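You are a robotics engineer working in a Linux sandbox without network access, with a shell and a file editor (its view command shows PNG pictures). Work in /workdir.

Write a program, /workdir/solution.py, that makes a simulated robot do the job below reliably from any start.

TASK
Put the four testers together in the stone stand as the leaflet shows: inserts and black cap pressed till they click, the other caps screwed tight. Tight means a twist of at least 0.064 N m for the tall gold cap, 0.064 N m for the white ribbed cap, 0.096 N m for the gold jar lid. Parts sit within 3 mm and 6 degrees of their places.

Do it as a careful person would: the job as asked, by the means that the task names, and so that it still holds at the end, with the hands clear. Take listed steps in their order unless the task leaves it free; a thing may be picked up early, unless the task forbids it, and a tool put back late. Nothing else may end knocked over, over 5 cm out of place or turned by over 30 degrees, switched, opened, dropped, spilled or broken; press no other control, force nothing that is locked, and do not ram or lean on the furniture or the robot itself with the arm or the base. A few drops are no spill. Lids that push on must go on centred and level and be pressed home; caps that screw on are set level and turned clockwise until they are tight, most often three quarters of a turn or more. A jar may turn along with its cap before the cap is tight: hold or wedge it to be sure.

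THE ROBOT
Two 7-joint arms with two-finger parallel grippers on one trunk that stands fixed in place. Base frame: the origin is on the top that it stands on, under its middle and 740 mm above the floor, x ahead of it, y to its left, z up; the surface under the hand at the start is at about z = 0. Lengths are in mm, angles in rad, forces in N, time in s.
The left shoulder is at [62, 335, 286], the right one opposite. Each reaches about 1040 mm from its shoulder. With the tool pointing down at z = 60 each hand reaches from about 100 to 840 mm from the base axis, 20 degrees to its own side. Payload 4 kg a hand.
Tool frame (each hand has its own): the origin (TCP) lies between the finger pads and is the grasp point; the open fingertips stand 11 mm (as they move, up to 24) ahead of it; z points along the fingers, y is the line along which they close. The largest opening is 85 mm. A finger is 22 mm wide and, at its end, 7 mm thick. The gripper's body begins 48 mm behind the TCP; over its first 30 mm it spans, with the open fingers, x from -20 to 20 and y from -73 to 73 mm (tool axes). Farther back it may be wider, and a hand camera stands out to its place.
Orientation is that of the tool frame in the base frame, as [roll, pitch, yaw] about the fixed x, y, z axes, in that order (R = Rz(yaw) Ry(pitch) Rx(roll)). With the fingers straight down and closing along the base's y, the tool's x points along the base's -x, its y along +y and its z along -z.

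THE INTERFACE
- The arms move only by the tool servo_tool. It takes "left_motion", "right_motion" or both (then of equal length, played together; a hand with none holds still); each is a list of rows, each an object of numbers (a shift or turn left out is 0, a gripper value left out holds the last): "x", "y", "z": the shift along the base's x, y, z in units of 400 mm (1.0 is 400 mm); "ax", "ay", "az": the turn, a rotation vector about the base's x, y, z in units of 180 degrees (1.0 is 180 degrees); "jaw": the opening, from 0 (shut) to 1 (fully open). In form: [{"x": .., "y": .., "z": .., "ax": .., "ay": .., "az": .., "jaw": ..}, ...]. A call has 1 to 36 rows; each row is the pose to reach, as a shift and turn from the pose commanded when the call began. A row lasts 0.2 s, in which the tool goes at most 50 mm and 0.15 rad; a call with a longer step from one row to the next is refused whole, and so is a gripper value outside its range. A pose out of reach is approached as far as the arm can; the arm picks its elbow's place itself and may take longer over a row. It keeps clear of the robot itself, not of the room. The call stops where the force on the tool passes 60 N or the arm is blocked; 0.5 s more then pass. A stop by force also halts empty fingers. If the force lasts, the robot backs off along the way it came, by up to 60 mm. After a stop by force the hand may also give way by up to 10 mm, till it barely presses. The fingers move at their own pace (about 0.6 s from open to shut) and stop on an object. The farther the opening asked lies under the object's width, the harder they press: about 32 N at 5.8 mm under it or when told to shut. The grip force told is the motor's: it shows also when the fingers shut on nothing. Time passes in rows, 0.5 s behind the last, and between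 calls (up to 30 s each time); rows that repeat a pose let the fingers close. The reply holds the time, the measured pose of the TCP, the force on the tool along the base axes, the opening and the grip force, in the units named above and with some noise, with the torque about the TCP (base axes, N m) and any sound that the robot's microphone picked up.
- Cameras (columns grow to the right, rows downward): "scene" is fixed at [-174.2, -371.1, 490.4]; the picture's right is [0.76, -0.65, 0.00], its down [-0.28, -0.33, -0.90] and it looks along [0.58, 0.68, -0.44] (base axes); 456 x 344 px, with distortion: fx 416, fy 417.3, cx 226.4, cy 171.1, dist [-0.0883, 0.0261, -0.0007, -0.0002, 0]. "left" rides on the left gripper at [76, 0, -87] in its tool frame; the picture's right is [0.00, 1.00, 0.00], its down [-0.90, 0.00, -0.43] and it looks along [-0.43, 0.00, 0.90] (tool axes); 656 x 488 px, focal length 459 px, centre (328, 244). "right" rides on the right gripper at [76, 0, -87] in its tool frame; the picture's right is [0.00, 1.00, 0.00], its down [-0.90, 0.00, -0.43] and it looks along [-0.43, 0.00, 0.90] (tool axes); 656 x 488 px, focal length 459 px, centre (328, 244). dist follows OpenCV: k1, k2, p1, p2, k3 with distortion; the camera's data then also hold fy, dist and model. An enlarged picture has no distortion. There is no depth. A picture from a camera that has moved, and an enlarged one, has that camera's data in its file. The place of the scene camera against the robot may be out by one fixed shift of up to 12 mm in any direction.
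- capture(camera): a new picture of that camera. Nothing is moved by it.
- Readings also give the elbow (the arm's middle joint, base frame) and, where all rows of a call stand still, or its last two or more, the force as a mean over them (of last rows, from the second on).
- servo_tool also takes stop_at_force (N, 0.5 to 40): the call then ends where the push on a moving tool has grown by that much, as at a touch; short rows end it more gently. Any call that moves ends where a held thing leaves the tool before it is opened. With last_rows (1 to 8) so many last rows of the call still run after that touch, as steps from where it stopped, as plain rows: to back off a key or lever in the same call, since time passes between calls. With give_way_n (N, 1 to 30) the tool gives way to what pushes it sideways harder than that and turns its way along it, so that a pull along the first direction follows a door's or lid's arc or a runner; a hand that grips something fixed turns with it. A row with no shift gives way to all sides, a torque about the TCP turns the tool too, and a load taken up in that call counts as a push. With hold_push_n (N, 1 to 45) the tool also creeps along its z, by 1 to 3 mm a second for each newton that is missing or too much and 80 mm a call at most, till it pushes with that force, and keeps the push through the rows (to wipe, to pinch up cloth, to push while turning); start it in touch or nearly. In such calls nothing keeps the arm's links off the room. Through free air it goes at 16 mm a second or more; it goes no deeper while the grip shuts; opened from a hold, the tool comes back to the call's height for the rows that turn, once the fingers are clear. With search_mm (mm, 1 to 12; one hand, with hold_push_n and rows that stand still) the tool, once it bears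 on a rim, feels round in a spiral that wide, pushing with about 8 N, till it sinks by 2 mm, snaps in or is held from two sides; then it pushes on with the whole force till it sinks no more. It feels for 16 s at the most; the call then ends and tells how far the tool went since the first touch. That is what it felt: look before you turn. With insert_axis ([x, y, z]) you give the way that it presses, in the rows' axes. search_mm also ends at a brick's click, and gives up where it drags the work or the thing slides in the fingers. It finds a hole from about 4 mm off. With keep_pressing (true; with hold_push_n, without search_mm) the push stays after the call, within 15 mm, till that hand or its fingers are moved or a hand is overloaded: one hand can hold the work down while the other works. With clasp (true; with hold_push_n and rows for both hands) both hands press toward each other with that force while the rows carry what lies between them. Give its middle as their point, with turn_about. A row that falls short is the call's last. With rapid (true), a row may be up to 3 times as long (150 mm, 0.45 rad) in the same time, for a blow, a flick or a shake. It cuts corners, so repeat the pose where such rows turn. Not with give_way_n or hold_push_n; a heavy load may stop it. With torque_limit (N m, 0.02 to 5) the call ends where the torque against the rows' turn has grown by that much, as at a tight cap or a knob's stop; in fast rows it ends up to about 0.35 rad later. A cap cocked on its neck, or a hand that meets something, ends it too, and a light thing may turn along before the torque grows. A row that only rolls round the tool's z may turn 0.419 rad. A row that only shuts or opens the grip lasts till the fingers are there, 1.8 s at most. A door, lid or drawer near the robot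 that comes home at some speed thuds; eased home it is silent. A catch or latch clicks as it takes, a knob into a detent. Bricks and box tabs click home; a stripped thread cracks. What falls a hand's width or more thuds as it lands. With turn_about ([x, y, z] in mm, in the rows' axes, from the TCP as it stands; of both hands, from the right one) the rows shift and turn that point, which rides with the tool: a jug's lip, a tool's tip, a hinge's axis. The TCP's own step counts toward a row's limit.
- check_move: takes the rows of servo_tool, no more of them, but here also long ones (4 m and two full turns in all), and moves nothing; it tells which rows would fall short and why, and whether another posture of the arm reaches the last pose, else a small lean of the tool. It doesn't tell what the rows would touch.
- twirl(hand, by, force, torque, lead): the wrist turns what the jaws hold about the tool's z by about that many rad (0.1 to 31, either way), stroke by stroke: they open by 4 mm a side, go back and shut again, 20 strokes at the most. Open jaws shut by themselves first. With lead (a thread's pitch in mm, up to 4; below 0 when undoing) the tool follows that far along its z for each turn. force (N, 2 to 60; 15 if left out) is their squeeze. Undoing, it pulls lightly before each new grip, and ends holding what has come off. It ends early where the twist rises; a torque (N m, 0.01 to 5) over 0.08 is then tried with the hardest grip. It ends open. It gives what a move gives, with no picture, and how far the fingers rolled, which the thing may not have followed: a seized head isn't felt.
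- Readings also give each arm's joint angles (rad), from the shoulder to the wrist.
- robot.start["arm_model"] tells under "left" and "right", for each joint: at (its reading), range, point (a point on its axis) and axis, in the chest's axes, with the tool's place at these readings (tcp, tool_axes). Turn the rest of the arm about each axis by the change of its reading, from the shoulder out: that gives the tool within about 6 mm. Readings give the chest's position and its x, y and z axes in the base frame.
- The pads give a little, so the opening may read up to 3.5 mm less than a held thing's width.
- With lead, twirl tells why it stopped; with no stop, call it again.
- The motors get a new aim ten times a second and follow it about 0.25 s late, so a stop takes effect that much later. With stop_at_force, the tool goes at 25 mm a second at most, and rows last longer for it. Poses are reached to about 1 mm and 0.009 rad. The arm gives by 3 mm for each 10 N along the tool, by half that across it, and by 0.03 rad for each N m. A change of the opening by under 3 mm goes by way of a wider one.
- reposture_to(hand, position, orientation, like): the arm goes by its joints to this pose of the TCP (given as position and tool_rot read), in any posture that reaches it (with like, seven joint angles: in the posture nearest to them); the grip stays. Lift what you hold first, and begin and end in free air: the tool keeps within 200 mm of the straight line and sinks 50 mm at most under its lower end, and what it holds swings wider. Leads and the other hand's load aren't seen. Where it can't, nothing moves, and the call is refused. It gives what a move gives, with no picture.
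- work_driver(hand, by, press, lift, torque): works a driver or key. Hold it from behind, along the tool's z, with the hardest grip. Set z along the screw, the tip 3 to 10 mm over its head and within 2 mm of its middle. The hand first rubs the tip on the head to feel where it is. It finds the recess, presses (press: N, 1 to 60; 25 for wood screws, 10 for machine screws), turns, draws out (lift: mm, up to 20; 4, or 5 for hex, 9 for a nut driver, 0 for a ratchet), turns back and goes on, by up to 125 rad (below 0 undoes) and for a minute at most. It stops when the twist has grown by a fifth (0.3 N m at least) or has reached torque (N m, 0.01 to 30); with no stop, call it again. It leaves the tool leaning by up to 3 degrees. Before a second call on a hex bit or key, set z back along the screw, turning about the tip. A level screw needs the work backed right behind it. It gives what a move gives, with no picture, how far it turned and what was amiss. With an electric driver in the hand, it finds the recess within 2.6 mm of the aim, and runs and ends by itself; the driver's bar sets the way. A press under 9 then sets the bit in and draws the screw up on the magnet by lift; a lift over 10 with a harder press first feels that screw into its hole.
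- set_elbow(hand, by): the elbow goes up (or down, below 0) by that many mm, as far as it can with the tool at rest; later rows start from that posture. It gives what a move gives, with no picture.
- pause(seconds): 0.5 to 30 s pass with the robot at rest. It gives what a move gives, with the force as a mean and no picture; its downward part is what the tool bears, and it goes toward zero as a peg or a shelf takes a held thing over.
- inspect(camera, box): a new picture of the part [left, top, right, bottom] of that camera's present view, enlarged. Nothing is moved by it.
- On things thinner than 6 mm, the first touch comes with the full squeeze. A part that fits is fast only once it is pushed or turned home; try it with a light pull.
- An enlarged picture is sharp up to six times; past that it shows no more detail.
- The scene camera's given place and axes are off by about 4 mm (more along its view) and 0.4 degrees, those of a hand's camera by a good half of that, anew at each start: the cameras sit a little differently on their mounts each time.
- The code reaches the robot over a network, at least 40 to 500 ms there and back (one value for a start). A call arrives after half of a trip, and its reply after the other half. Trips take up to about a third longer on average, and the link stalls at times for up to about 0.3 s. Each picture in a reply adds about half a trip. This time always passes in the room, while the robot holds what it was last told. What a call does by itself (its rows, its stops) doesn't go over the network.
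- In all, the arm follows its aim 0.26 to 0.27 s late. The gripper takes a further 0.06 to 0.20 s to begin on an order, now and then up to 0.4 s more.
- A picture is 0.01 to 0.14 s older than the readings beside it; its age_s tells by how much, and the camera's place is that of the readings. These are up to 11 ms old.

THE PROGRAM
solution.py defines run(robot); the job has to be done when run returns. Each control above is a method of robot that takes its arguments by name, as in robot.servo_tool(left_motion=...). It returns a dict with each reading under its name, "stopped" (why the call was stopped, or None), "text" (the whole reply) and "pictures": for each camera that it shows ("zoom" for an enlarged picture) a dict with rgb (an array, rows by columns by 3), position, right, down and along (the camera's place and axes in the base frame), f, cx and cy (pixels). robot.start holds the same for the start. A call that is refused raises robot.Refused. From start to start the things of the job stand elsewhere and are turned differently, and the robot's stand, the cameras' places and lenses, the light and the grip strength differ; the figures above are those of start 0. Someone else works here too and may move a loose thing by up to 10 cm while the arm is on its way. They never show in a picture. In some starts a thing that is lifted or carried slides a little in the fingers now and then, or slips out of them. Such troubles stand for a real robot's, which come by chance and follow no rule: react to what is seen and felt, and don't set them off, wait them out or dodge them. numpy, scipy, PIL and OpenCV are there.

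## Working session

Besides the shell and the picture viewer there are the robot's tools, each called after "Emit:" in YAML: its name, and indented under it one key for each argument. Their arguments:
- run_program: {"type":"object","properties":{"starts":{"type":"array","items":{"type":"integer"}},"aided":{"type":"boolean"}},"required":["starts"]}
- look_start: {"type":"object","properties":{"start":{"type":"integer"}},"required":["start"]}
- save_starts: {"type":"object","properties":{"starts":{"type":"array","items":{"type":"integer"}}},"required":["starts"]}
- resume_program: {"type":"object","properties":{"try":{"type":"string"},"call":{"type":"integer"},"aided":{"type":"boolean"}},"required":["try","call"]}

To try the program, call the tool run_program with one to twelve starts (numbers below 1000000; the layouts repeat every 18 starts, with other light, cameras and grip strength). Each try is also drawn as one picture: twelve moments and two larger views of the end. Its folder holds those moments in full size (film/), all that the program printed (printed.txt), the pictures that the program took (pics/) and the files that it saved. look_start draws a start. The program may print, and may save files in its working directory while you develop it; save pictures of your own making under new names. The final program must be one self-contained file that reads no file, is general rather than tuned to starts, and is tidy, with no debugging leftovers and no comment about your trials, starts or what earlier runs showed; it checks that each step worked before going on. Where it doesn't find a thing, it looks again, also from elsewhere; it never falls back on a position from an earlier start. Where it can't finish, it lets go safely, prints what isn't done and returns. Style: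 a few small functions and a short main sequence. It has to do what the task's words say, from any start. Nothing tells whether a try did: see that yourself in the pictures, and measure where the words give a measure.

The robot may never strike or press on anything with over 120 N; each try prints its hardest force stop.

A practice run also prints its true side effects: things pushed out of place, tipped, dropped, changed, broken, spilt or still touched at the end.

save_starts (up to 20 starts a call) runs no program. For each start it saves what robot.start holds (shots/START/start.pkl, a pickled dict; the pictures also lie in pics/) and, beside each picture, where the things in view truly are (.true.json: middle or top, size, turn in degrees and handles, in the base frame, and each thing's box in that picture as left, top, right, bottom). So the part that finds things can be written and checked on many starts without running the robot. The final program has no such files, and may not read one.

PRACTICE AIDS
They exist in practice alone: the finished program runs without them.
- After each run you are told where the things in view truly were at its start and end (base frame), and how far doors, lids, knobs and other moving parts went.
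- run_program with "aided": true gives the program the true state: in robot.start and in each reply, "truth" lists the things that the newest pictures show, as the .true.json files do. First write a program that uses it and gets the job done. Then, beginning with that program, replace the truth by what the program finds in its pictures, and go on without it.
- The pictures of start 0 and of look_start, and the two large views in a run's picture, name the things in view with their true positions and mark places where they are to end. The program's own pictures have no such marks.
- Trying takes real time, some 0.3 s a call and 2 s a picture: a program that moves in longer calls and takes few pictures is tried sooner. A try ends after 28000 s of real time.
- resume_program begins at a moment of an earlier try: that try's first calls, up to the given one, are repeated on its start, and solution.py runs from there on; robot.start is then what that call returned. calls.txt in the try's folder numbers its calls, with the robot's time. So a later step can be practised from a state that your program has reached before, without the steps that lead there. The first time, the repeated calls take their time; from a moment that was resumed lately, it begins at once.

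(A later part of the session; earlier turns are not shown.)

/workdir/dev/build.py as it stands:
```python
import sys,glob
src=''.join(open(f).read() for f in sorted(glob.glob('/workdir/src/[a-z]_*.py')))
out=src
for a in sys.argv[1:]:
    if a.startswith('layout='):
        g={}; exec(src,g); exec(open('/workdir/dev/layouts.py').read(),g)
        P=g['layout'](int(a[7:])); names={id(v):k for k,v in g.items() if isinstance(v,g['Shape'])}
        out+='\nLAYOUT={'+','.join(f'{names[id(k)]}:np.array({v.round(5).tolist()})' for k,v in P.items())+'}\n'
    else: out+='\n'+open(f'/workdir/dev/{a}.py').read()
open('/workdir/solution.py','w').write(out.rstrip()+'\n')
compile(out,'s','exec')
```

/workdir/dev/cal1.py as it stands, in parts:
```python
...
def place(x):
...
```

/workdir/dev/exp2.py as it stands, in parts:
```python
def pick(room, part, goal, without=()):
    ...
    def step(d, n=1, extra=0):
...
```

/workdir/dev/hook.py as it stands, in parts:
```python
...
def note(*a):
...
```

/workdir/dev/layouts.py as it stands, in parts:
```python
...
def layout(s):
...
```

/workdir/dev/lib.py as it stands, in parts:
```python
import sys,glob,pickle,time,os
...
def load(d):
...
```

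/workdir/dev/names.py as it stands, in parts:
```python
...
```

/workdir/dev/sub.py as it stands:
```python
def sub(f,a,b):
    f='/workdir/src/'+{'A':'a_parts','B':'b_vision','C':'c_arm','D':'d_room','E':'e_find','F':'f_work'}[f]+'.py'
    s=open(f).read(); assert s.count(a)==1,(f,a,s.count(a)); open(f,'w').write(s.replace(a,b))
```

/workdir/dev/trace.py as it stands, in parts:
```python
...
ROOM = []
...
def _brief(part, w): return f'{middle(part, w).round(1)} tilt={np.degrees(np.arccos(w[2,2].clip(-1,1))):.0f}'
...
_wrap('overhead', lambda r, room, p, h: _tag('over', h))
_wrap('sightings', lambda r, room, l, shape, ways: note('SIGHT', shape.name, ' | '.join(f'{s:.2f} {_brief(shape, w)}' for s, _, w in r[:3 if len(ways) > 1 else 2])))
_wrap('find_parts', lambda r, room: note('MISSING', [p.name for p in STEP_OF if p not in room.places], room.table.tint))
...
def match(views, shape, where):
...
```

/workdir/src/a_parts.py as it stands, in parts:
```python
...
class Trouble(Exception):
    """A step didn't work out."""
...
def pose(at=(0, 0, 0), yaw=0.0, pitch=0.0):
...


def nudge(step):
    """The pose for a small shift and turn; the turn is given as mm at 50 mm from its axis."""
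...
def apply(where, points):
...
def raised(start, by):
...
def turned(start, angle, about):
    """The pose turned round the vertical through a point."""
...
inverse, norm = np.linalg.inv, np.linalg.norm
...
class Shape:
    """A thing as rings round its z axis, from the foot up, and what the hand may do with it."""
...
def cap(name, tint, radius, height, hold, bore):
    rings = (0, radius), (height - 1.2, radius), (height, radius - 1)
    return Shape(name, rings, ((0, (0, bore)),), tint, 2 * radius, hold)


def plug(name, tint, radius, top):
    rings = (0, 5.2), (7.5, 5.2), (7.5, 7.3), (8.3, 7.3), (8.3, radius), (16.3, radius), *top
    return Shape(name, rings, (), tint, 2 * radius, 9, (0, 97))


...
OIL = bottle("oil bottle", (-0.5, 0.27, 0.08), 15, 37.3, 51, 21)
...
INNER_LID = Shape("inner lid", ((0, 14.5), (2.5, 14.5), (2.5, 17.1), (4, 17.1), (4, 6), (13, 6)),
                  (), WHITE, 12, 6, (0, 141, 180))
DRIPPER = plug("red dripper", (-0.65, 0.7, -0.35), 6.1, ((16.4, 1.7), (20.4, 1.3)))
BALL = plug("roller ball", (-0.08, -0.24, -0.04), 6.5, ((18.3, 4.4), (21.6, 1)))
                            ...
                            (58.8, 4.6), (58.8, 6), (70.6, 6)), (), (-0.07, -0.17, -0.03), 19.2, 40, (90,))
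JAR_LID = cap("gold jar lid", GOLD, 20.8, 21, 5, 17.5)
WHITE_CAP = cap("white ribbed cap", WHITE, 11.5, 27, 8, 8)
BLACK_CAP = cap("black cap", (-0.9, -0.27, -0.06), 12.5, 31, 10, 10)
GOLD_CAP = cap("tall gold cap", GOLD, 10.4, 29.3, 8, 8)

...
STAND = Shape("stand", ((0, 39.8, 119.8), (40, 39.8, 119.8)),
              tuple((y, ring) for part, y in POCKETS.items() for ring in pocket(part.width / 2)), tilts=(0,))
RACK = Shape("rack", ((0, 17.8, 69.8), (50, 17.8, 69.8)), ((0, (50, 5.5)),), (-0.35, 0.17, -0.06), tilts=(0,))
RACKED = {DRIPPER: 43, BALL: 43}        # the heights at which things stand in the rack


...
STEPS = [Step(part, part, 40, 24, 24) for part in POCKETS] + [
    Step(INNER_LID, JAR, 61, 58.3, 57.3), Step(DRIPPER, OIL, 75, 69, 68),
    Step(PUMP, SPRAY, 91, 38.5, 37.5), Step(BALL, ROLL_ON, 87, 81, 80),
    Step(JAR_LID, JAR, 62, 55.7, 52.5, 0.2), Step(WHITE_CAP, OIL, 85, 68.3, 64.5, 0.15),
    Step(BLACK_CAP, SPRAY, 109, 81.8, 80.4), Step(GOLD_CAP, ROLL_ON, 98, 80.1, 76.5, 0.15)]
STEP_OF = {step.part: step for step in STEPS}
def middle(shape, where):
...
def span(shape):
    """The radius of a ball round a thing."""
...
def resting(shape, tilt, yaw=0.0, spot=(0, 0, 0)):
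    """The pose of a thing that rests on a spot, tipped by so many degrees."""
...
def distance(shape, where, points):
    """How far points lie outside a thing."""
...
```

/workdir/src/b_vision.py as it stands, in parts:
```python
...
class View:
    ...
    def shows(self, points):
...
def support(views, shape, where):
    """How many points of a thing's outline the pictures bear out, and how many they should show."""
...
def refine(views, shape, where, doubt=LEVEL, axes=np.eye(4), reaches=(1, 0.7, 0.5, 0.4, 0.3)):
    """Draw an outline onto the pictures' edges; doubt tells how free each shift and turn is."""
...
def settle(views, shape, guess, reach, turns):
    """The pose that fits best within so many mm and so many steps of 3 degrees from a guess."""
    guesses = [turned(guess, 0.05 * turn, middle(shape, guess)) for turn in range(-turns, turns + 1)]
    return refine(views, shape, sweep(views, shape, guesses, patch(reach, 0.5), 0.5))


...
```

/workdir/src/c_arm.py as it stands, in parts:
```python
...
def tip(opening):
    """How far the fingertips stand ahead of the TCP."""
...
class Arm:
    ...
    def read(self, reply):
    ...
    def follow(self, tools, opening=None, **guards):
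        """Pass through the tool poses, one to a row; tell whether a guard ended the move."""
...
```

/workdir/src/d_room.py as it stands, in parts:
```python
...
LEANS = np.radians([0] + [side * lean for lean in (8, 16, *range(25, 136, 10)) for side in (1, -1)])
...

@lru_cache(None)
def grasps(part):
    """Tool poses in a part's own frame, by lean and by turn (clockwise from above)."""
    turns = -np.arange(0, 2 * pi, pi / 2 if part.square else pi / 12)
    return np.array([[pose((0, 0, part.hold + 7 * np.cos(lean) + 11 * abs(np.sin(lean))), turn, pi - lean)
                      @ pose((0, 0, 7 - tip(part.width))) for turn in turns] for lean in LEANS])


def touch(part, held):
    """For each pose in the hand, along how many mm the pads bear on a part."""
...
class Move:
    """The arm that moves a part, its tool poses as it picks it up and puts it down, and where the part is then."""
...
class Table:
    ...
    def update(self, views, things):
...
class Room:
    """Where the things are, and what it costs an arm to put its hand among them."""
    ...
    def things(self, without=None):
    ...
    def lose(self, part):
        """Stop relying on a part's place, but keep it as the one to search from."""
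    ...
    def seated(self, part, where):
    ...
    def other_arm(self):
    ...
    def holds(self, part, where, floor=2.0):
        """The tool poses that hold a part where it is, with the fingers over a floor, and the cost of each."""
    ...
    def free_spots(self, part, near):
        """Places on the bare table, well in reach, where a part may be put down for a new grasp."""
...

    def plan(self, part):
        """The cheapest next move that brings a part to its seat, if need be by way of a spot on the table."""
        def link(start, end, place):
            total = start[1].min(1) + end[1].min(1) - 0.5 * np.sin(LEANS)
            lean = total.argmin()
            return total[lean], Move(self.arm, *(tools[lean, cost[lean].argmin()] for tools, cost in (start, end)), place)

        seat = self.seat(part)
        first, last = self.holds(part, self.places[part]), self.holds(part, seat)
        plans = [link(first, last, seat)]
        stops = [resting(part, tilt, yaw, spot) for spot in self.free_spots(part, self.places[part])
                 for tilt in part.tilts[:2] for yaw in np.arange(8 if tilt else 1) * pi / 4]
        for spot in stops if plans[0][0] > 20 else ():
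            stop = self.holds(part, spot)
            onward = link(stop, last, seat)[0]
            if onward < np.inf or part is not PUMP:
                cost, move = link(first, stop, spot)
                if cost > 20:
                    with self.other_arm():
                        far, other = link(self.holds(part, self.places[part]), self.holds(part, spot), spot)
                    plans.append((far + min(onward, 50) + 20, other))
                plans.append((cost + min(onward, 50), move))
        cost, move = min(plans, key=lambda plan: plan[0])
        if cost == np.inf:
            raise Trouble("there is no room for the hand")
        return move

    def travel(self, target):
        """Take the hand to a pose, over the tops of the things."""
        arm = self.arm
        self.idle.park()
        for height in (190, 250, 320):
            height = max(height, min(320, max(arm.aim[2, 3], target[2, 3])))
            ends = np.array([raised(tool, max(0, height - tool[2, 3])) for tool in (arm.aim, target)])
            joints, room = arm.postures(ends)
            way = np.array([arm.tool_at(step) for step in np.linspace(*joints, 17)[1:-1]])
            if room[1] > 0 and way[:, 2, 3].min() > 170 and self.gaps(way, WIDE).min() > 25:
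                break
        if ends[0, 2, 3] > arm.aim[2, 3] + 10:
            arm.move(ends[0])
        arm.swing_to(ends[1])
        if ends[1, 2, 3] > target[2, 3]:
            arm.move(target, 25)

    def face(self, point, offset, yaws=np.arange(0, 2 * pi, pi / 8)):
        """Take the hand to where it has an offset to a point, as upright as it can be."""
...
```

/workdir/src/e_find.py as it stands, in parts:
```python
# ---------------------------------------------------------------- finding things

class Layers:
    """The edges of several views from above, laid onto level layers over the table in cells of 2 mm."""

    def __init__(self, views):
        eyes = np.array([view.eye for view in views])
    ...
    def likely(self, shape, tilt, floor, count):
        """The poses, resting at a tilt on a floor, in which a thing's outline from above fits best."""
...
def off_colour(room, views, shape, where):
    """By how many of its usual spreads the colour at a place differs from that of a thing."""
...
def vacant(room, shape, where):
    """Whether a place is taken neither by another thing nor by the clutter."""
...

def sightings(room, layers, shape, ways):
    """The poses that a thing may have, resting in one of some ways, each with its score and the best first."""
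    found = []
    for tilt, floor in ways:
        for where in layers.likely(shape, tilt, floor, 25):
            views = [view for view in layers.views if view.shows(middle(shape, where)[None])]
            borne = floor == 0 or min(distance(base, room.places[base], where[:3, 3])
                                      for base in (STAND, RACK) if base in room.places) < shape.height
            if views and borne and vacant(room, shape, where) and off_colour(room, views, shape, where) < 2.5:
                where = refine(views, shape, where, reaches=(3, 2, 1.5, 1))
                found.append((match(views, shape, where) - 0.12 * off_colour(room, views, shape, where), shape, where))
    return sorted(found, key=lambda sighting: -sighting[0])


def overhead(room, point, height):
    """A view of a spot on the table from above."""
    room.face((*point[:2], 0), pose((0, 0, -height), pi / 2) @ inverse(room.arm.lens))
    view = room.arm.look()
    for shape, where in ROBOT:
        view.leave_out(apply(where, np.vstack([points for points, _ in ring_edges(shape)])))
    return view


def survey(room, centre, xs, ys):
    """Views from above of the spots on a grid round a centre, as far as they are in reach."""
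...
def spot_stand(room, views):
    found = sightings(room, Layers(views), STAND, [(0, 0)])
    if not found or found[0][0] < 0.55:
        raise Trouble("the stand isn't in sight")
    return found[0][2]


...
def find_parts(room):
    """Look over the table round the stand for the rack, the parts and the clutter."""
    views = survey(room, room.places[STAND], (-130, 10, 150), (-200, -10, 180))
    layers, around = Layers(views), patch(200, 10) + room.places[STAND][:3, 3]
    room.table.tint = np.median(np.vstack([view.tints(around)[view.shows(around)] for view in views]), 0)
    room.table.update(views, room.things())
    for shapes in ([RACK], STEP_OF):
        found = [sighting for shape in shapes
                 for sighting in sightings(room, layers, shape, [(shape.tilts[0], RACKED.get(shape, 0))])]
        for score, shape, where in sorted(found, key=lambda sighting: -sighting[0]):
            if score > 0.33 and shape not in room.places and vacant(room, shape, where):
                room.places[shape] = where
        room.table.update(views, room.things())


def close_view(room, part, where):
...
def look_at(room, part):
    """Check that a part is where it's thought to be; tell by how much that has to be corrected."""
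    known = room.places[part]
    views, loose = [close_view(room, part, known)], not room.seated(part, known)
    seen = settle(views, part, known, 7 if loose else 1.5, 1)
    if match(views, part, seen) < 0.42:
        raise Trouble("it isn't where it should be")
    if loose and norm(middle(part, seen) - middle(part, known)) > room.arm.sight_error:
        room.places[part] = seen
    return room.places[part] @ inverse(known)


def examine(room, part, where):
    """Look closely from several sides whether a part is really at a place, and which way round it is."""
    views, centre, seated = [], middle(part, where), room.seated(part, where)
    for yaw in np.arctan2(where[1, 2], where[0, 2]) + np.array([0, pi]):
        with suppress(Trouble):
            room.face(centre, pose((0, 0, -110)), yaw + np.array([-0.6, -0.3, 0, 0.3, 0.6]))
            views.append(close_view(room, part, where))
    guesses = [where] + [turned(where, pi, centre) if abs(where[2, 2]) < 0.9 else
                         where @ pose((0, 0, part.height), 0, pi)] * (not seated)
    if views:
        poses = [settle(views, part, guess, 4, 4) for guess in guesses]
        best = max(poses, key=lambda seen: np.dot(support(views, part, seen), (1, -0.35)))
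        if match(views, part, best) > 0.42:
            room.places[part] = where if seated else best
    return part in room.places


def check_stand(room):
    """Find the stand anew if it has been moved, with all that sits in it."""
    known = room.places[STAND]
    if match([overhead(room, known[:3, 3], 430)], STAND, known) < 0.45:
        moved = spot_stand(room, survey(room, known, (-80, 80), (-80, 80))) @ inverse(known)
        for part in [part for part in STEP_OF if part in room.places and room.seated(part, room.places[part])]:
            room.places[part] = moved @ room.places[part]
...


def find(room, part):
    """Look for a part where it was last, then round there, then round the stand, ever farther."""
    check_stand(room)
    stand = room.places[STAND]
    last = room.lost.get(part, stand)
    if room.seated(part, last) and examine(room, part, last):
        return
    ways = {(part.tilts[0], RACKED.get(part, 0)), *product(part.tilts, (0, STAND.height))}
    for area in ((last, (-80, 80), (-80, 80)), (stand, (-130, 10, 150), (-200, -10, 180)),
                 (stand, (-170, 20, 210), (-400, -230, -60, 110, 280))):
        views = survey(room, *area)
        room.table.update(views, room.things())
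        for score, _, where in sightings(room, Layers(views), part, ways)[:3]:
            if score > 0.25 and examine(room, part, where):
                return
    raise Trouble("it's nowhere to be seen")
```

View /workdir/tmp/m.png

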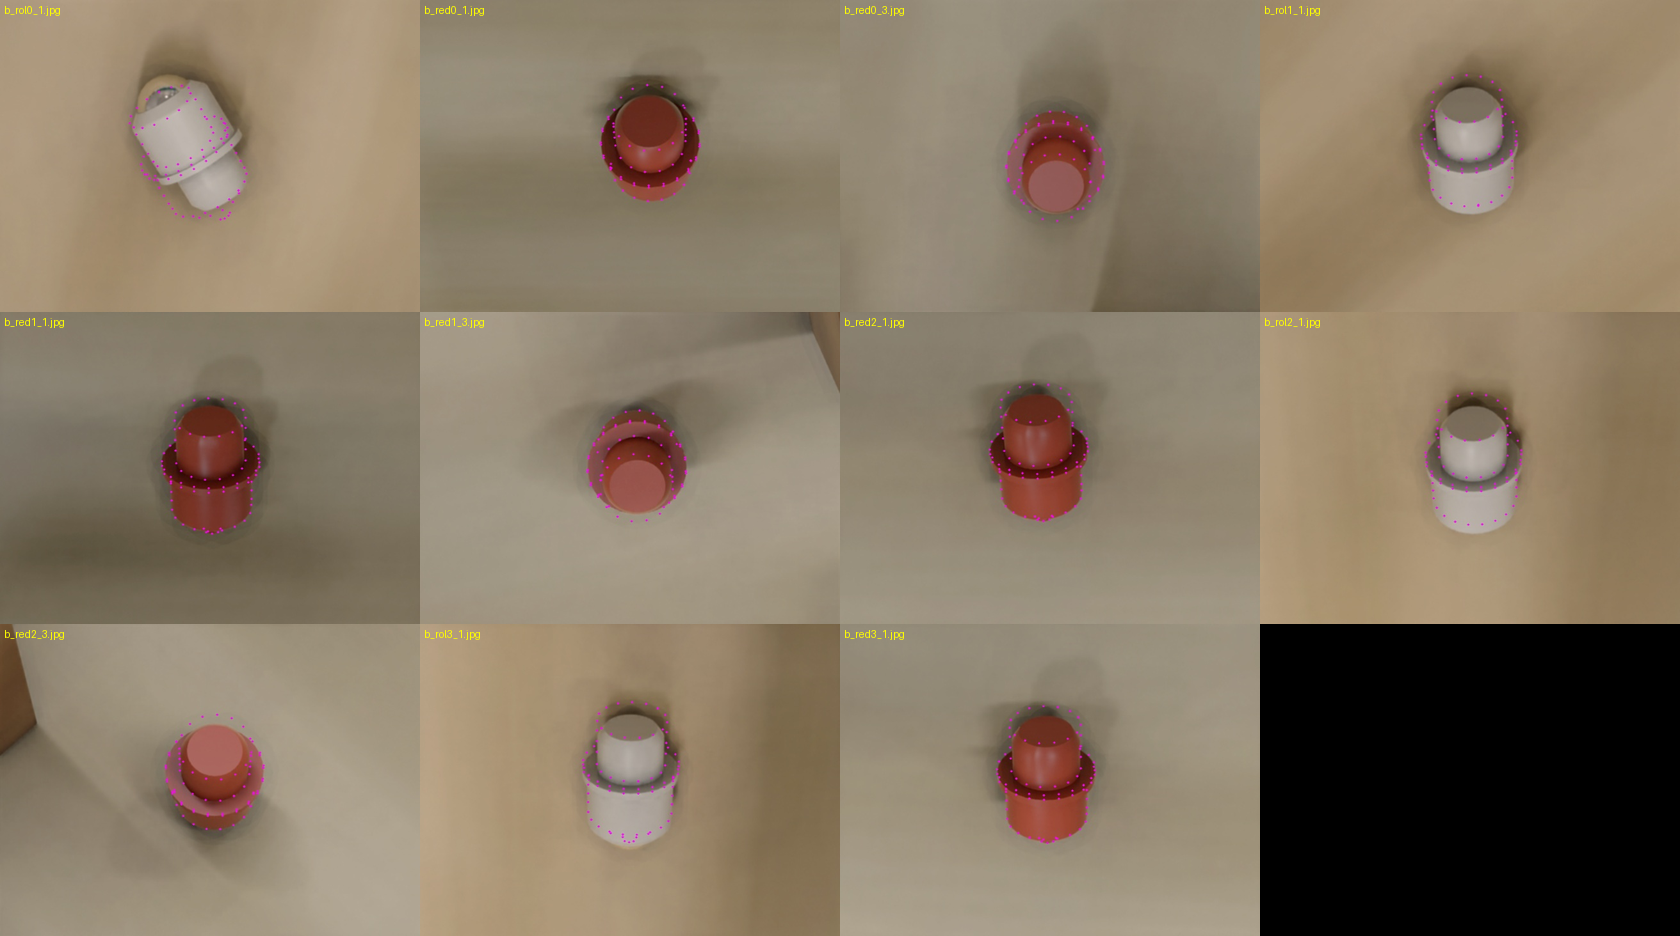

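```bash
cd /workdir; export OMP_NUM_THREADS=1; python - <<'E'
exec(open('dev/sub.py').read())
sub('A','''    return Shape(name, rings, ((0, (0, bore)),), tint, 2 * radius, hold)''','''    return Shape(name, rings, ((0, (0, bore)), (0, (0, bore + 0.8))), tint, 2 * radius, hold)''')
sub('A','''    rings = (0, 5.2), (7.5, 5.2), (7.5, 7.3), (8.3, 7.3), (8.3, radius), (16.3, radius), *top
    return Shape(name, rings, (), tint, 2 * radius, 9, (0, 97))''','''    rings = (0, 4.2), (2, 5.1), (7.5, 5.1), (7.5, 7.3), (8.3, 7.3), (8.3, radius), (16.3, radius), *top
    return Shape(name, rings, (), tint, 2 * radius, 9, (0, 98, 180))''')
sub('A','21, 5, 17.5)','21, 5, 17.9)'); sub('A','27, 8, 8)','27, 8, 9)'); sub('A','31, 10, 10)','31, 10, 9.8)'); sub('A','29.3, 8, 8)','29.3, 8, 7.9)')
sub('A','''RACKED = {DRIPPER: 43, BALL: 43}        # the heights at which things stand in the rack
''','''PLUGS, IN_RACK = (DRIPPER, BALL), 43        # they stand in its holes at that height
''')
sub('B','''    """The pose that fits best within so many mm and so many steps of 3 degrees from a guess."""
    guesses = [turned(guess, 0.05 * turn, middle(shape, guess)) for turn in range(-turns, turns + 1)]''','''    """The pose that fits best when a guess may shift by reach, and turn till its ends move by turns, in mm."""
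    turns *= shape.square or abs(guess[2, 2]) < 0.9
    guesses = [turned(guess, turn / span(shape), middle(shape, guess)) for turn in range(-turns, turns + 1)]''')
sub('D','''@lru_cache(None)
def grasps(part):
    """Tool poses in a part's own frame, by lean and by turn (clockwise from above)."""
    turns = -np.arange(0, 2 * pi, pi / 2 if part.square else pi / 12)
    return np.array([[pose((0, 0, part.hold + 7 * np.cos(lean) + 11 * abs(np.sin(lean))), turn, pi - lean)
                      @ pose((0, 0, 7 - tip(part.width))) for turn in turns] for lean in LEANS])
''','''def grasp(part, lean):
    """A tool pose in a part's own frame; a plug is so thin that leaning pads take it with a corner."""
    if part in PLUGS and 0.5 < abs(lean) < 1:
        height, contact = part.hold + 1.3, (np.sign(lean) * (11 - 4.5 / np.cos(lean)), 0, 0)
    else:
        height, contact = part.hold + 7 * np.cos(lean) + 11 * abs(np.sin(lean)), (0, 0, 7)
    return pose((0, 0, height), 0, pi - lean) @ pose(contact) @ pose((0, 0, -tip(part.width)))


@lru_cache(None)
def grasps(part):
    """All of a part's grasps, by lean and by turn (clockwise from above)."""
    turns = -np.arange(0, 2 * pi, pi / 2 if part.square else pi / 12)
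    return np.array([[pose(yaw=turn) @ grasp(part, lean) for turn in turns] for lean in LEANS])
''')
s=open('src/d_room.py').read()
a=s.index('    def plan(self'); b=s.index('    def travel(')
s=s[:a]+'''    def link(self, part, start, end):
        """The cheapest move from one pose of a part to another with the same grasp, and its cost."""
        (picks, pick_cost), (puts, put_cost) = self.holds(part, start), self.holds(part, end)
        total = pick_cost.min(1) + put_cost.min(1) - 0.5 * np.sin(LEANS)
        lean = total.argmin()
        return total[lean], Move(self.arm, picks[lean, pick_cost[lean].argmin()], puts[lean, put_cost[lean].argmin()], end)

    def plan(self, part):
        """The cheapest next move that brings a part to its seat, if need be by way of a spot on the table."""
        start, seat = self.places[part], self.seat(part)
        plans = [self.link(part, start, seat)]
        stops = [resting(part, tilt, yaw, spot) for spot in self.free_spots(part, start)
                 for tilt in part.tilts[:2] for yaw in np.arange(8 if tilt else 1) * pi / 4]
        for stop in stops if plans[0][0] > 20 else ():
            onward = self.link(part, stop, seat)[0]
            if onward < np.inf:
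                cost, move = self.link(part, start, stop)
                plans.append((cost + onward + 3, move))
                if cost > 20:
                    with self.other_arm():
                        cost, move = self.link(part, start, stop)
                    plans.append((cost + onward + 20, move))
        cost, move = min(plans, key=lambda plan: plan[0])
        if cost == np.inf:
            raise Trouble("there is no room for the hand")
        return move

'''+s[b:]
open('src/d_room.py','w').write(s)
s=open('src/e_find.py').read()
a=s.index('def sightings('); b=s.index('def overhead(')
s=s[:a]+'''def sightings(room, layers, shape, tilts, floors):
    """The poses that a thing may have on the table, the stand or the rack, each with its score and the best first."""
    found = []
    for tilt, floor in product(tilts, floors):
        base = STAND if floor == STAND.height else RACK
        for where in layers.likely(shape, tilt, floor, 25):
            centre = middle(shape, where)
            views = [view for view in layers.views if view.shows(centre[None])]
            borne = floor == 0 or base in room.places and distance(base, room.places[base], centre * (1, 1, 0)) < 3
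            if views and borne and vacant(room, shape, where) and off_colour(room, views, shape, where) < 2.5:
                where = refine(views, shape, where, reaches=(3, 2, 1.5, 1))
                found.append((match(views, shape, where) - 0.12 * off_colour(room, views, shape, where), shape, where))
    return sorted(found, key=lambda sighting: -sighting[0])


'''+s[b:]
a=s.index('def examine('); b=s.index('def check_stand(')
s=s[:a]+'''def views_round(room, part, where):
    """Close, slanting views of a part from both its ends."""
    views, slant = [], pose(pitch=-0.3) @ pose((0, 0, -110))
    for yaw in np.arctan2(where[1, 2], where[0, 2]) + np.array([0, pi]):
        with suppress(Trouble):
            room.face(middle(part, where), slant, yaw + np.linspace(-0.6, 0.6, 5))
            views.append(close_view(room, part, where))
    return views


def examine(room, part, guesses):
    """Look closely whether a part has one of some poses near each other, either way round, and note the best."""
    views = views_round(room, part, guesses[0])
    guesses = guesses + [turned(where, pi, middle(part, where)) if abs(where[2, 2]) < 0.9
                         else where @ pose((0, 0, part.height), 0, pi) for where in guesses]
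    if views:
        best = max((settle(views, part, guess, 6, 4) for guess in guesses),
                   key=lambda seen: np.dot(support(views, part, seen), (1, -0.35)))
        if match(views, part, best) > THERE:
            room.places[part] = best


'''+s[b:]
a=s.index('def find(room')
s=s[:a]+'''def find(room, part):
    """Look for a part on its tester if it was there last, then round its last place, then ever farther."""
    check_stand(room)
    stand, seat = room.places[STAND], room.seat(part)
    last = room.lost.get(part, stand)
    views = views_round(room, part, seat) if room.seated(part, last) else []
    if views and match(views, part, settle(views, part, seat, 1.5, 0)) > THERE:
        room.places[part] = seat
        return
    floors = [0, STAND.height, RACK.height] + [IN_RACK] * (part in PLUGS)
    for area in ((last, (-80, 80), (-80, 80)), (stand, (-130, 10, 150), (-200, -10, 180)),
                 (stand, (-170, 20, 210), (-400, -230, -60, 110, 280))):
        views = survey(room, *area)
        room.table.update(views, room.things())
        found = [where for score, _, where in sightings(room, Layers(views), part, part.tilts, floors)[:8] if score > 0.2]
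        while found:
            near = [norm(middle(part, where) - middle(part, found[0])) < 20 for where in found]
            examine(room, part, [where for where, close in zip(found, near) if close])
            if part in room.places:
                return
            found = [where for where, close in zip(found, near) if not close]
    raise Trouble("it's nowhere to be seen")


'''
open('src/e_find.py','w').write(s)
sub('E','STAND, [(0, 0)])','STAND, [0], [0])')
sub('E','sightings(room, layers, shape, [(shape.tilts[0], RACKED.get(shape, 0))])]','sightings(room, layers, shape, shape.tilts[:1], [IN_RACK * (shape in PLUGS)])]')
sub('E','7 if loose else 1.5, 1)','7 if loose else 1.5, 2)')
sub('E','seen) < 0.42','seen) < THERE')
sub('E','''finding things

class''','''finding things

THERE = 0.42        # the share of its outline that a close view must bear out for a part to count as there


class''')
E
sed -i "s/lambda r, room, l, shape, ways: note/lambda r, room, l, shape, tl, ways: note/; s/_wrap('examine', .*/_wrap('examine', lambda r, room, part, g: note('EXAMINE', part.name, len(g), part in room.places))/" dev/trace.py
python dev/names.py
cat > dev/t_plug.py <<'E'
exec(open('/workdir/dev/lib.py').read()); exec(open('dev/layouts.py').read())
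class R: start=pickle.load(open('shots/0/start.pkl','rb'))
rng=np.random.default_rng(0)
for part in (DRIPPER,BALL):
    for l in LEANS[7:13]:
        g=grasp(part,l); print(round(np.degrees(l)),apply(g,[(-11,0,tip(part.width)),(11,0,tip(part.width))])[:,[0,2]].round(1).tolist(),touch(part,inverse(g)[None]))
for s in (0,1,2,3,4):
    room=Room(R); room.places=P=layout(s)
    for st in STEPS:
        p=st.part
        if p in PLUGS:
          for k in range(2):
            while 1:
                w=resting(p,98,rng.uniform(0,7),P[STAND][:3,3]+(rng.uniform(-150,230),rng.uniform(-250,250),0))
                if vacant(room,p,w): break
            P[p]=w; o=f'{s} {p.name} {(w-P[STAND])[:2,3].round()} '; t=time.time()
            for k in range(4):
                try: m=room.plan(p)
                except Trouble: o+='XXX'; break
                o+='R'*(m.arm is room.idle)+f'{np.degrees(np.arccos(-m.pick[2,2])):.0f}/{np.degrees(np.arccos(-m.put[2,2])):.0f} tilt{np.degrees(np.arccos(m.place[2,2])):.0f} > '
                P[p]=m.place
                if room.seated(p,m.place): break
            print(o,round(time.time()-t))
        P[p]=room.seat(p)
E
python dev/t_plug.py
```

```text
unused {'run'}
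long 214 121 return (z > heights[0] + 0.1) & (z < heights[-1] - 0.1) & np
long 405 123 profile = (y, z), (y + 7, z), (y + 14, z - 9), (y + 15, z - 
long 685 123 return total[lean], Move(self.arm, picks[lean, pick_cost[lea
long 851 123 view.camera, point = view.tool @ LENS @ nudge(x[:6]), apply(
long 964 122 found = [where for score, _, where in sightings(room, Layers
long 1031 123 places = np.array([origin] + [pose(spot, yaw) @ pose(-centre
1160 lines
35 [[4.5, 13.5], [-13.5, 0.8]] [4]
-35 [[13.5, 0.8], [-4.5, 13.5]] [4]
45 [[4.5, 14.8], [-11.1, -0.8]] [3]
-45 [[11.1, -0.8], [-4.5, 14.8]] [3]
55 [[4.5, 16.7], [-8.1, -1.3]] [3]
-55 [[8.1, -1.3], [-4.5, 16.7]] [3]
35 [[4.5, 13.5], [-13.5, 0.8]] [4]
-35 [[13.5, 0.8], [-4.5, 13.5]] [4]
45 [[4.5, 14.8], [-11.1, -0.8]] [3]
-45 [[11.1, -0.8], [-4.5, 14.8]] [3]
55 [[4.5, 16.7], [-8.1, -1.3]] [3]
-55 [[8.1, -1.3], [-4.5, 16.7]] [3]
0 red dripper [ -45. -220.] 3/3 tilt98 > 63/35 tilt0 >  13
0 red dripper [149. 205.] 3/3 tilt98 > 63/35 tilt0 >  13
0 roller ball [ 150. -251.] 43/55 tilt0 >  0
0 roller ball [-148.  118.] XXX 13
1 red dripper [175.  11.] 63/35 tilt0 >  0
1 red dripper [  16. -245.] XXX 14
1 roller ball [98. 65.] XXX 14
1 roller ball [  0. 258.] 17/17 tilt98 > 63/35 tilt0 >  13
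2 red dripper [  -3. -172.] 43/55 tilt0 >  0
2 red dripper [ 46. -85.] XXX 17
2 roller ball [198. 220.] 43/55 tilt0 >  0
2 roller ball [ 76. -95.] 27/27 tilt98 > 63/35 tilt0 >  17
3 red dripper [-74.  62.] XXX 11
3 red dripper [158. 138.] 3/3 tilt98 > 63/35 tilt0 >  11
3 roller ball [ 184. -231.] 43/55 tilt0 >  0
3 roller ball [-85. -32.] 43/55 tilt0 >  0
4 red dripper [ -70. -217.] XXX 15
4 red dripper [ -65. -208.] 7/7 tilt98 > 63/35 tilt0 >  14
4 roller ball [206. -78.] 43/55 tilt0 >  0
4 roller ball [ 81. 206.] 3/3 tilt98 > 63/35 tilt0 >  12
```

```bash
cd /workdir; export OMP_NUM_THREADS=1; cat > dev/t_plug2.py <<'E'
exec(open('/workdir/dev/lib.py').read()); exec(open('dev/layouts.py').read())
class R: start=pickle.load(open('shots/0/start.pkl','rb'))
room=Room(R); room.places=P=layout(0)
for p in list(P):
    if p not in (STAND,RACK): del P[p]
P[OIL]=room.seat(OIL)
o=np.argsort(LEANS); print('        ',' '.join(f'{np.degrees(l):4.0f}' for l in LEANS[o]))
def row(n,w): 
    c=room.holds(DRIPPER,w)[1].min(1); print(f'{n:8s}',' '.join(f'{x:4.0f}' if x<np.inf else '   .' for x in c[o]))
for yaw in range(0,360,45): row(str(yaw),resting(DRIPPER,98,np.radians(yaw),(370,0,0)))
row('up',resting(DRIPPER,0,0,(370,0,0))); row('down',resting(DRIPPER,180,0,(370,0,0))); row('seat',room.seat(DRIPPER))
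E
python dev/t_plug2.py
```

```text
         -135 -125 -115 -105  -95  -85  -75  -65  -55  -45  -35  -25  -16   -8    0    8   16   25   35   45   55   65   75   85   95  105  115  125  135
0           6    4    4    3    3    .    .    .    7    .    .    .    .    .    .    .    .    .    .    .    7    .    .    .    3    3    4    4    5
45          5    4    3    3    3    .    .    .    6    .    .    .    .    .    .    .    .    .    9    8    7    .    .    .    3    3    3    4    5
90          6    5    4    3    3    .    .    .    7    .    .    .    .    .    .    .    .    .    .    .    .    .    .    .    3    3    3    4    5
135         .    .    .    .    .    .    .    .    .    .    .    .    .    .    .    .    .    .    .    .    .    .    .    .    3    3    3    4    .
180         6    4    3    3    3    .    .    .    6    .    .    .    .    .    .    .    .    .    .    .    .    .    .    .    3    3    3    4    5
225         5    4    3    3    3    .    .    .    7    .    .    .    .    .    .    .    .    .    .    .    7    .    .    .    3    3    3    4    5
270         .    4    4    3    3    .    .    .    7    .    .    .    .    .    .    .    .    .    .    .    8    .    .    .    3    3    4    4    6
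315         .    .    .    3    3    .    .    .    .    .    .    .    .    .    .    .    .    .    .    .    .    .    .    .    .    .    .    .    .
up          .    .    .    .    .    .    .    8    .    .    6    .    3    2    2    2    3    .    6    .    .    .    .    .    .    .    .    .    .
down        6    .    .    .    .    .    .    .    .    .    .    .    .    .    .    .    .    .    .    .    .    .    .    .    .    .    9    7    6
seat        .    .    .    .    .    .    .    .    .    8    5    .    3    3    2    3    3    .    4    6    8    8    .    .    .    .    .    .    .
```

```bash
cd /workdir; export OMP_NUM_THREADS=1; sed -i 's/part.hold + 1.3, (np.sign/part.hold + 0.3, (np.sign/' src/d_room.py; python dev/t_plug2.py; python dev/t_plug.py | tail -20
```

```text
         -135 -125 -115 -105  -95  -85  -75  -65  -55  -45  -35  -25  -16   -8    0    8   16   25   35   45   55   65   75   85   95  105  115  125  135
0           6    4    4    3    3    .    .    .    6    .    .    .    .    .    .    .    .    .    .    .    7    .    .    .    3    3    4    4    5
45          5    4    3    3    3    .    .    .    6    .    .    .    .    .    .    .    .    .    9    7    6    .    .    .    3    3    3    4    5
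90          6    5    4    3    3    .    .    .    7    .    .    .    .    .    .    .    .    .    .    .    .    .    .    .    3    3    3    4    5
135         .    .    .    .    .    .    .    .    .    .    .    .    .    .    .    .    .    .    .    .    .    .    .    .    3    3    3    4    .
180         6    4    3    3    3    .    .    .    6    .    .    .    .    .    .    .    .    .    .    .    .    .    .    .    3    3    3    4    5
225         5    4    3    3    3    .    .    .    6    .    .    .    .    .    .    .    .    .    .    .    6    .    .    .    3    3    3    4    5
270         .    4    4    3    3    .    .    .    7    .    .    .    .    .    .    .    .    .    .    .    7    .    .    .    3    3    4    4    6
315         .    .    .    3    3    .    .    .    .    .    .    .    .    .    .    .    .    .    .    .    .    .    .    .    .    .    .    .    .
up          .    .    .    .    .    .    .    8    .    .    6    .    3    2    2    2    3    .    6    .    .    .    .    .    .    .    .    .    .
down        6    .    .    .    .    .    .    .    .    .    .    .    .    .    .    .    .    .    .    .    .    .    .    .    .    .    9    7    6
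seat        .    .    .    .    .    .    .    .    .    8    5    .    3    3    2    3    3    .    4    6    8    8    .    .    .    .    .    .    .
0 red dripper [ -45. -220.] 3/3 tilt98 > 63/35 tilt0 >  12
0 red dripper [149. 205.] 3/3 tilt98 > 63/35 tilt0 >  13
0 roller ball [ 150. -251.] 43/55 tilt0 >  0
0 roller ball [-148.  118.] XXX 13
1 red dripper [175.  11.] 63/35 tilt0 >  0
1 red dripper [  16. -245.] XXX 14
1 roller ball [98. 65.] XXX 13
1 roller ball [  0. 258.] 17/17 tilt98 > 43/55 tilt0 >  13
2 red dripper [  -3. -172.] 43/55 tilt0 >  0
2 red dripper [ 46. -85.] XXX 16
2 roller ball [198. 220.] 43/55 tilt0 >  0
2 roller ball [ 76. -95.] 27/27 tilt98 > 43/55 tilt0 >  17
3 red dripper [-74.  62.] XXX 11
3 red dripper [158. 138.] 3/3 tilt98 > 63/35 tilt0 >  10
3 roller ball [ 184. -231.] 43/55 tilt0 >  0
3 roller ball [-85. -32.] 43/55 tilt0 >  0
4 red dripper [ -70. -217.] XXX 15
4 red dripper [ -65. -208.] 7/7 tilt98 > 63/35 tilt0 >  14
4 roller ball [206. -78.] 43/55 tilt0 >  0
4 roller ball [ 81. 206.] 3/3 tilt98 > 43/55 tilt0 >  12
```

```bash
cd /workdir; export OMP_NUM_THREADS=1; sed -i 's/part.hold + 0.3, (np.sign/part.hold + 1, (np.sign/' src/d_room.py; python - <<'E'
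s=open('dev/t_plug.py').read()
s=s.replace("except Trouble: o+='XXX'; break","""except Trouble:
                    o+='XXX '+str(np.degrees(LEANS[np.isfinite(room.holds(p,P[p])[1].min(1))]).round())+str(np.degrees(LEANS[np.isfinite(room.holds(p,room.seat(p))[1].min(1))]).round())+str(sorted((round(float(distance(*th,middle(p,P[p])))),th[0].name) for th in room.things(p))[:2]); break""")
s=s.replace("for part in (DRIPPER,BALL):","for part in ():")
open('dev/t_plug.py','w').write(s)
E
python dev/t_plug.py | grep XXX
```

```text
0 roller ball [-148.  118.] XXX [][  0.   8.  -8.  16. -16.  35. -35.  45.  55.  65.][(25, 'arm base'), (97, 'stand')] 12
1 red dripper [  16. -245.] XXX [][  0.   8.  -8.  16. -16.  35. -35.  45. -45.  55. -55.  65. -65.][(23, 'gold jar lid'), (116, 'stand')] 14
1 roller ball [98. 65.] XXX [][  0.   8.  -8.  16. -16.  35. -35.  45. -45.  55.  65.][(2, 'rack'), (65, 'stand')] 13
2 red dripper [ 46. -85.] XXX [][  0.   8.  -8.  16. -16.  35. -35.  45. -45.  55. -55.  65.][(10, 'stand'), (16, 'spray pump')] 18
3 red dripper [-74.  62.] XXX [][  8.  -8.  16. -16.  35. -35.  45.  55.  65.][(24, 'stand'), (56, 'spray bottle')] 11
4 red dripper [ -70. -217.] XXX [][  0.   8.  -8.  16. -16.  35. -35.  45. -45.  55. -55.  65.][(14, 'gold jar lid'), (107, 'stand')] 16
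```

```bash
cd /workdir; cat > dev/drop.py <<'E'
DROPS = {INNER_LID: 1, DRIPPER: 1, BALL: 1}
STEPS = [s for s in STEPS if s.part in DROPS or s.part in {STEP_OF[p].tester for p in DROPS}]
_lih2 = look_in_hand
def look_in_hand(arm, part, held):
    v = _lih2(arm, part, held)
    if DROPS.get(part):
        DROPS[part] -= 1; rng = np.random.default_rng(int(abs(arm.joints[0]) * 1e4 + arm.robot.last['t'] * 10))
        arm.move(raised(arm.aim, rng.uniform(80, 170)), 20)
        v = rng.normal(0, 1, 3) * (8, 8, 0); w = rng.normal(0, 1, 3) * (2, 2, 0)
        way = [pose(v * k) @ arm.aim @ nudge(np.r_[0, 0, 0, w * k]) for k in range(1, 6)]
        arm.follow(way[:2]); arm.follow(way[2:], part.width + 25)
        note('DROP', part.name, middle(part, arm.tool @ held)); ROOM[0].lost[part] = arm.tool @ held
        raise Trouble('dropped')
    return v
_ds = do_step
def do_step(room, step):
    if step.tester is not step.part and step.tester not in room.places: return
    try: _ds(room, step)
    except Trouble as e:
        note('FAILED', step.part.name, e); print('FAILED', step.part.name, e); room.lose(step.part)
E
python - <<'E'
exec(open('/workdir/dev/sub.py').read())
E
cat >> dev/trace.py <<'E'
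_plan = Room.plan
def _p(self, part):
    try: return _plan(self, part)
    except Trouble as e:
        note('NOPLAN', part.name, _brief(part, self.places[part])); raise
Room.plan = _p
E
cat > dev/brief.sh <<'E'
#!/bin/bash
# brief.sh run-dir : the log of steps with something unusual in them
grep -v '^  #' $1/log.txt | awk '/^STEP/{if(odd)printf "%s",buf; buf=""; odd=0} /^(TROUBLE|FIND|NOPLAN|FAILED)/{odd=1} !/^(HELD|MATCH stand|TROUBLE carry dropped)/{buf=buf substr($0,1,150) "\n"} END{if(odd)printf "%s",buf}'
E
chmod +x dev/brief.sh; python dev/build.py hook trace drop
```

```text
(no output)
```

Emit:
run_program:
  starts: [48,49,50]
  aided: true

```text
start 48: the program ran to its end; ended at 826 s after 457 calls; force stops 0; side effects: none; picture: runs/016_start48/film.png
truly, at the start (base frame, mm): square roll-on bottle middle [420.0, 50.0, 32.0], turned -169.0 degrees; square spray bottle middle [361.0, 45.0, 34.0], turned -64.0 degrees; square oil bottle middle [480.0, 407.0, 26.0], turned -28.0 degrees; square cream jar middle [103.0, 113.0, 19.0], turned -73.0 degrees; roller ball middle [401.0, 213.0, 54.0], turned -90.0 degrees; tall gold cap middle [103.0, 248.0, 15.0], turned -30.0 degrees; spray pump middle [345.0, -40.0, 10.0], turned 137.0 degrees; black spray cap middle [182.0, -100.0, 16.0], turned 42.0 degrees; red dripper middle [401.0, 117.0, 53.0], turned -90.0 degrees; white ribbed cap middle [462.0, 281.0, 14.0], turned 150.0 degrees; inner lid middle [431.0, -97.0, 7.0], turned 85.0 degrees; gold jar lid middle [251.0, -62.0, 11.0], turned -150.0 degrees; tester leaflet middle [645.0, 141.0, 133.0], turned -91.0 degrees; brush cup middle [266.0, -180.0, 50.0], turned -85.0 degrees; teal t-shirt middle [445.0, 604.0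, 18.0]; yellow basket middle [436.0, 605.0, 23.0], turned 90.0 degrees
truly, at the end (base frame, mm): square roll-on bottle middle [276.0, 218.0, 56.0], turned 0.0 degrees; square spray bottle middle [361.0, 45.0, 34.0], turned -64.0 degrees; square oil bottle middle [276.0, 106.0, 50.0], turned 0.0 degrees; square cream jar middle [276.0, 50.0, 43.0], turned 0.0 degrees; roller ball middle [352.0, 232.0, 7.0], turned -153.0 degrees; tall gold cap middle [103.0, 248.0, 15.0], turned -30.0 degrees; spray pump middle [345.0, -40.0, 10.0], turned 137.0 degrees; black spray cap middle [182.0, -100.0, 16.0], turned 42.0 degrees; red dripper middle [336.0, 137.0, 7.0], turned -164.0 degrees; white ribbed cap middle [462.0, 281.0, 14.0], turned 150.0 degrees; inner lid middle [276.0, 50.0, 64.0], turned 150.0 degrees; gold jar lid middle [251.0, -62.0, 11.0], turned -150.0 degrees; right post wall middle [278.0, -385.0, 90.0], turned -90.0 degrees; left post wall middle [278.0, -349.0, 90.0], turned -90.0 degrees; sloping side wall middle [278.0, -304.0, 52.0], turned -90.0 degrees
put back cream jar 129.8
find inner lid 250.8
find inner lid 308.9
find red dripper 392.2
FAILED red dripper it's nowhere to be seen
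find roller ball 539.1
FAILED roller ball it's nowhere to be seen
The four testers are together.

start 49: the program ran to its end; ended at 1842 s after 792 calls; force stops 5, the hardest at 77 N; side effects: none; picture: runs/016_start49/film.png
truly, at the start (base frame, mm): square roll-on bottle middle [233.0, 459.0, 32.0], turned 6.0 degrees; square spray bottle middle [316.0, 399.0, 34.0], turned 38.0 degrees; square oil bottle middle [367.0, 431.0, 26.0], turned -95.0 degrees; square cream jar middle [116.0, 216.0, 19.0], turned 57.0 degrees; roller ball middle [401.0, 313.0, 54.0], turned -90.0 degrees; tall gold cap middle [408.0, 60.0, 15.0], turned 149.0 degrees; spray pump middle [110.0, 104.0, 10.0], turned -133.0 degrees; black spray cap middle [496.0, 187.0, 16.0], turned -40.0 degrees; red dripper middle [401.0, 217.0, 53.0], turned -90.0 degrees; white ribbed cap middle [175.0, 333.0, 14.0], turned -159.0 degrees; inner lid middle [190.0, 121.0, 7.0], turned 67.0 degrees; gold jar lid middle [367.0, -18.0, 11.0], turned 51.0 degrees; teal t-shirt middle [445.0, 704.0, 18.0]; yellow basket middle [436.0, 705.0, 23.0], turned 90.0 degrees; tester leaflet middle [636.0, 245.0, 133.0], turned -87.0 degrees; pocket divider middle [446.0, -160.0, 42.0], turned 90.0 degrees
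truly, at the end (base frame, mm): square roll-on bottle middle [276.0, 318.0, 56.0], turned 0.0 degrees; square spray bottle middle [316.0, 399.0, 34.0], turned 38.0 degrees; square oil bottle middle [276.0, 206.0, 50.0], turned -179.0 degrees; square cream jar middle [276.0, 150.0, 43.0], turned 90.0 degrees; roller ball middle [514.0, 276.0, 7.0], turned -114.0 degrees; tall gold cap middle [408.0, 60.0, 15.0], turned 149.0 degrees; spray pump middle [110.0, 104.0, 10.0], turned -133.0 degrees; black spray cap middle [496.0, 187.0, 16.0], turned -40.0 degrees; red dripper middle [466.0, 222.0, 7.0], turned -54.0 degrees; white ribbed cap middle [175.0, 333.0, 14.0], turned -159.0 degrees; inner lid middle [178.0, 122.0, 7.0], turned 70.0 degrees; gold jar lid middle [367.0, -18.0, 11.0], turned 51.0 degrees; right post wall middle [278.0, -281.0, 90.0], turned -90.0 degrees
find cream jar 149.5
find inner lid 337.9
find inner lid 397.9
find inner lid 461.1
find inner lid 516.3
find inner lid 578.5
find inner lid 639.8
find inner lid 694.0
find inner lid 754.6
find inner lid 816.0
find inner lid 872.4
find inner lid 934.3
find inner lid 993.0
find inner lid 1051.4
find inner lid 1111.6
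find inner lid 1168.3
FAILED inner lid there is no room for the hand
find red dripper 1250.8
FAILED red dripper it's nowhere to be seen
find roller ball 1456.3
FAILED roller ball it's nowhere to be seen
The four testers are together.

start 50: the program ran to its end; ended at 1079 s after 505 calls; force stops 0; side effects: none; picture: runs/016_start50/film.png
truly, at the start (base frame, mm): square roll-on bottle middle [171.0, 379.0, 32.0], turned 24.0 degrees; square spray bottle middle [281.0, 355.0, 34.0], turned 10.0 degrees; square oil bottle middle [422.0, 66.0, 26.0], turned -55.0 degrees; square cream jar middle [377.0, 395.0, 19.0], turned 23.0 degrees; roller ball middle [401.0, 263.0, 54.0], turned -90.0 degrees; tall gold cap middle [123.0, 41.0, 15.0], turned -99.0 degrees; spray pump middle [468.0, 253.0, 10.0], turned -176.0 degrees; black spray cap middle [201.0, 272.0, 16.0], turned 30.0 degrees; red dripper middle [401.0, 167.0, 53.0], turned -90.0 degrees; white ribbed cap middle [122.0, 132.0, 14.0], turned 145.0 degrees; inner lid middle [241.0, -58.0, 7.0], turned 26.0 degrees; gold jar lid middle [101.0, 207.0, 11.0], turned -31.0 degrees; teal t-shirt middle [445.0, 654.0, 18.0]; brush cup middle [266.0, -130.0, 50.0], turned -85.0 degrees; yellow basket middle [436.0, 655.0, 23.0], turned 90.0 degrees; pocket divider middle [446.0, -210.0, 42.0], turned 90.0 degrees
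truly, at the end (base frame, mm): square roll-on bottle middle [276.0, 268.0, 56.0], turned -1.0 degrees; square spray bottle middle [281.0, 355.0, 34.0], turned 10.0 degrees; square oil bottle middle [275.0, 156.0, 50.0], turned -90.0 degrees; square cream jar middle [275.0, 100.0, 43.0], turned 0.0 degrees; roller ball middle [477.0, 214.0, 7.0], turned 133.0 degrees; tall gold cap middle [123.0, 41.0, 15.0], turned -99.0 degrees; spray pump middle [465.0, 253.0, 9.0], turned -176.0 degrees; black spray cap middle [201.0, 272.0, 16.0], turned 30.0 degrees; red dripper middle [519.0, 145.0, 7.0], turned 43.0 degrees; white ribbed cap middle [122.0, 132.0, 14.0], turned 145.0 degrees; inner lid middle [275.0, 99.0, 65.0], turned -101.0 degrees; gold jar lid middle [101.0, 207.0, 11.0], turned -31.0 degrees; right post wall middle [278.0, -331.0, 90.0], turned -90.0 degrees; left post wall middle [278.0, -292.0, 90.0], turned -90.0 degrees
find inner lid 235.1
find inner lid 304.9
put back inner lid 376.6
find red dripper 447.6
FAILED red dripper it's nowhere to be seen
find roller ball 654.6
FAILED roller ball it's nowhere to be seen
The four testers are together.
```

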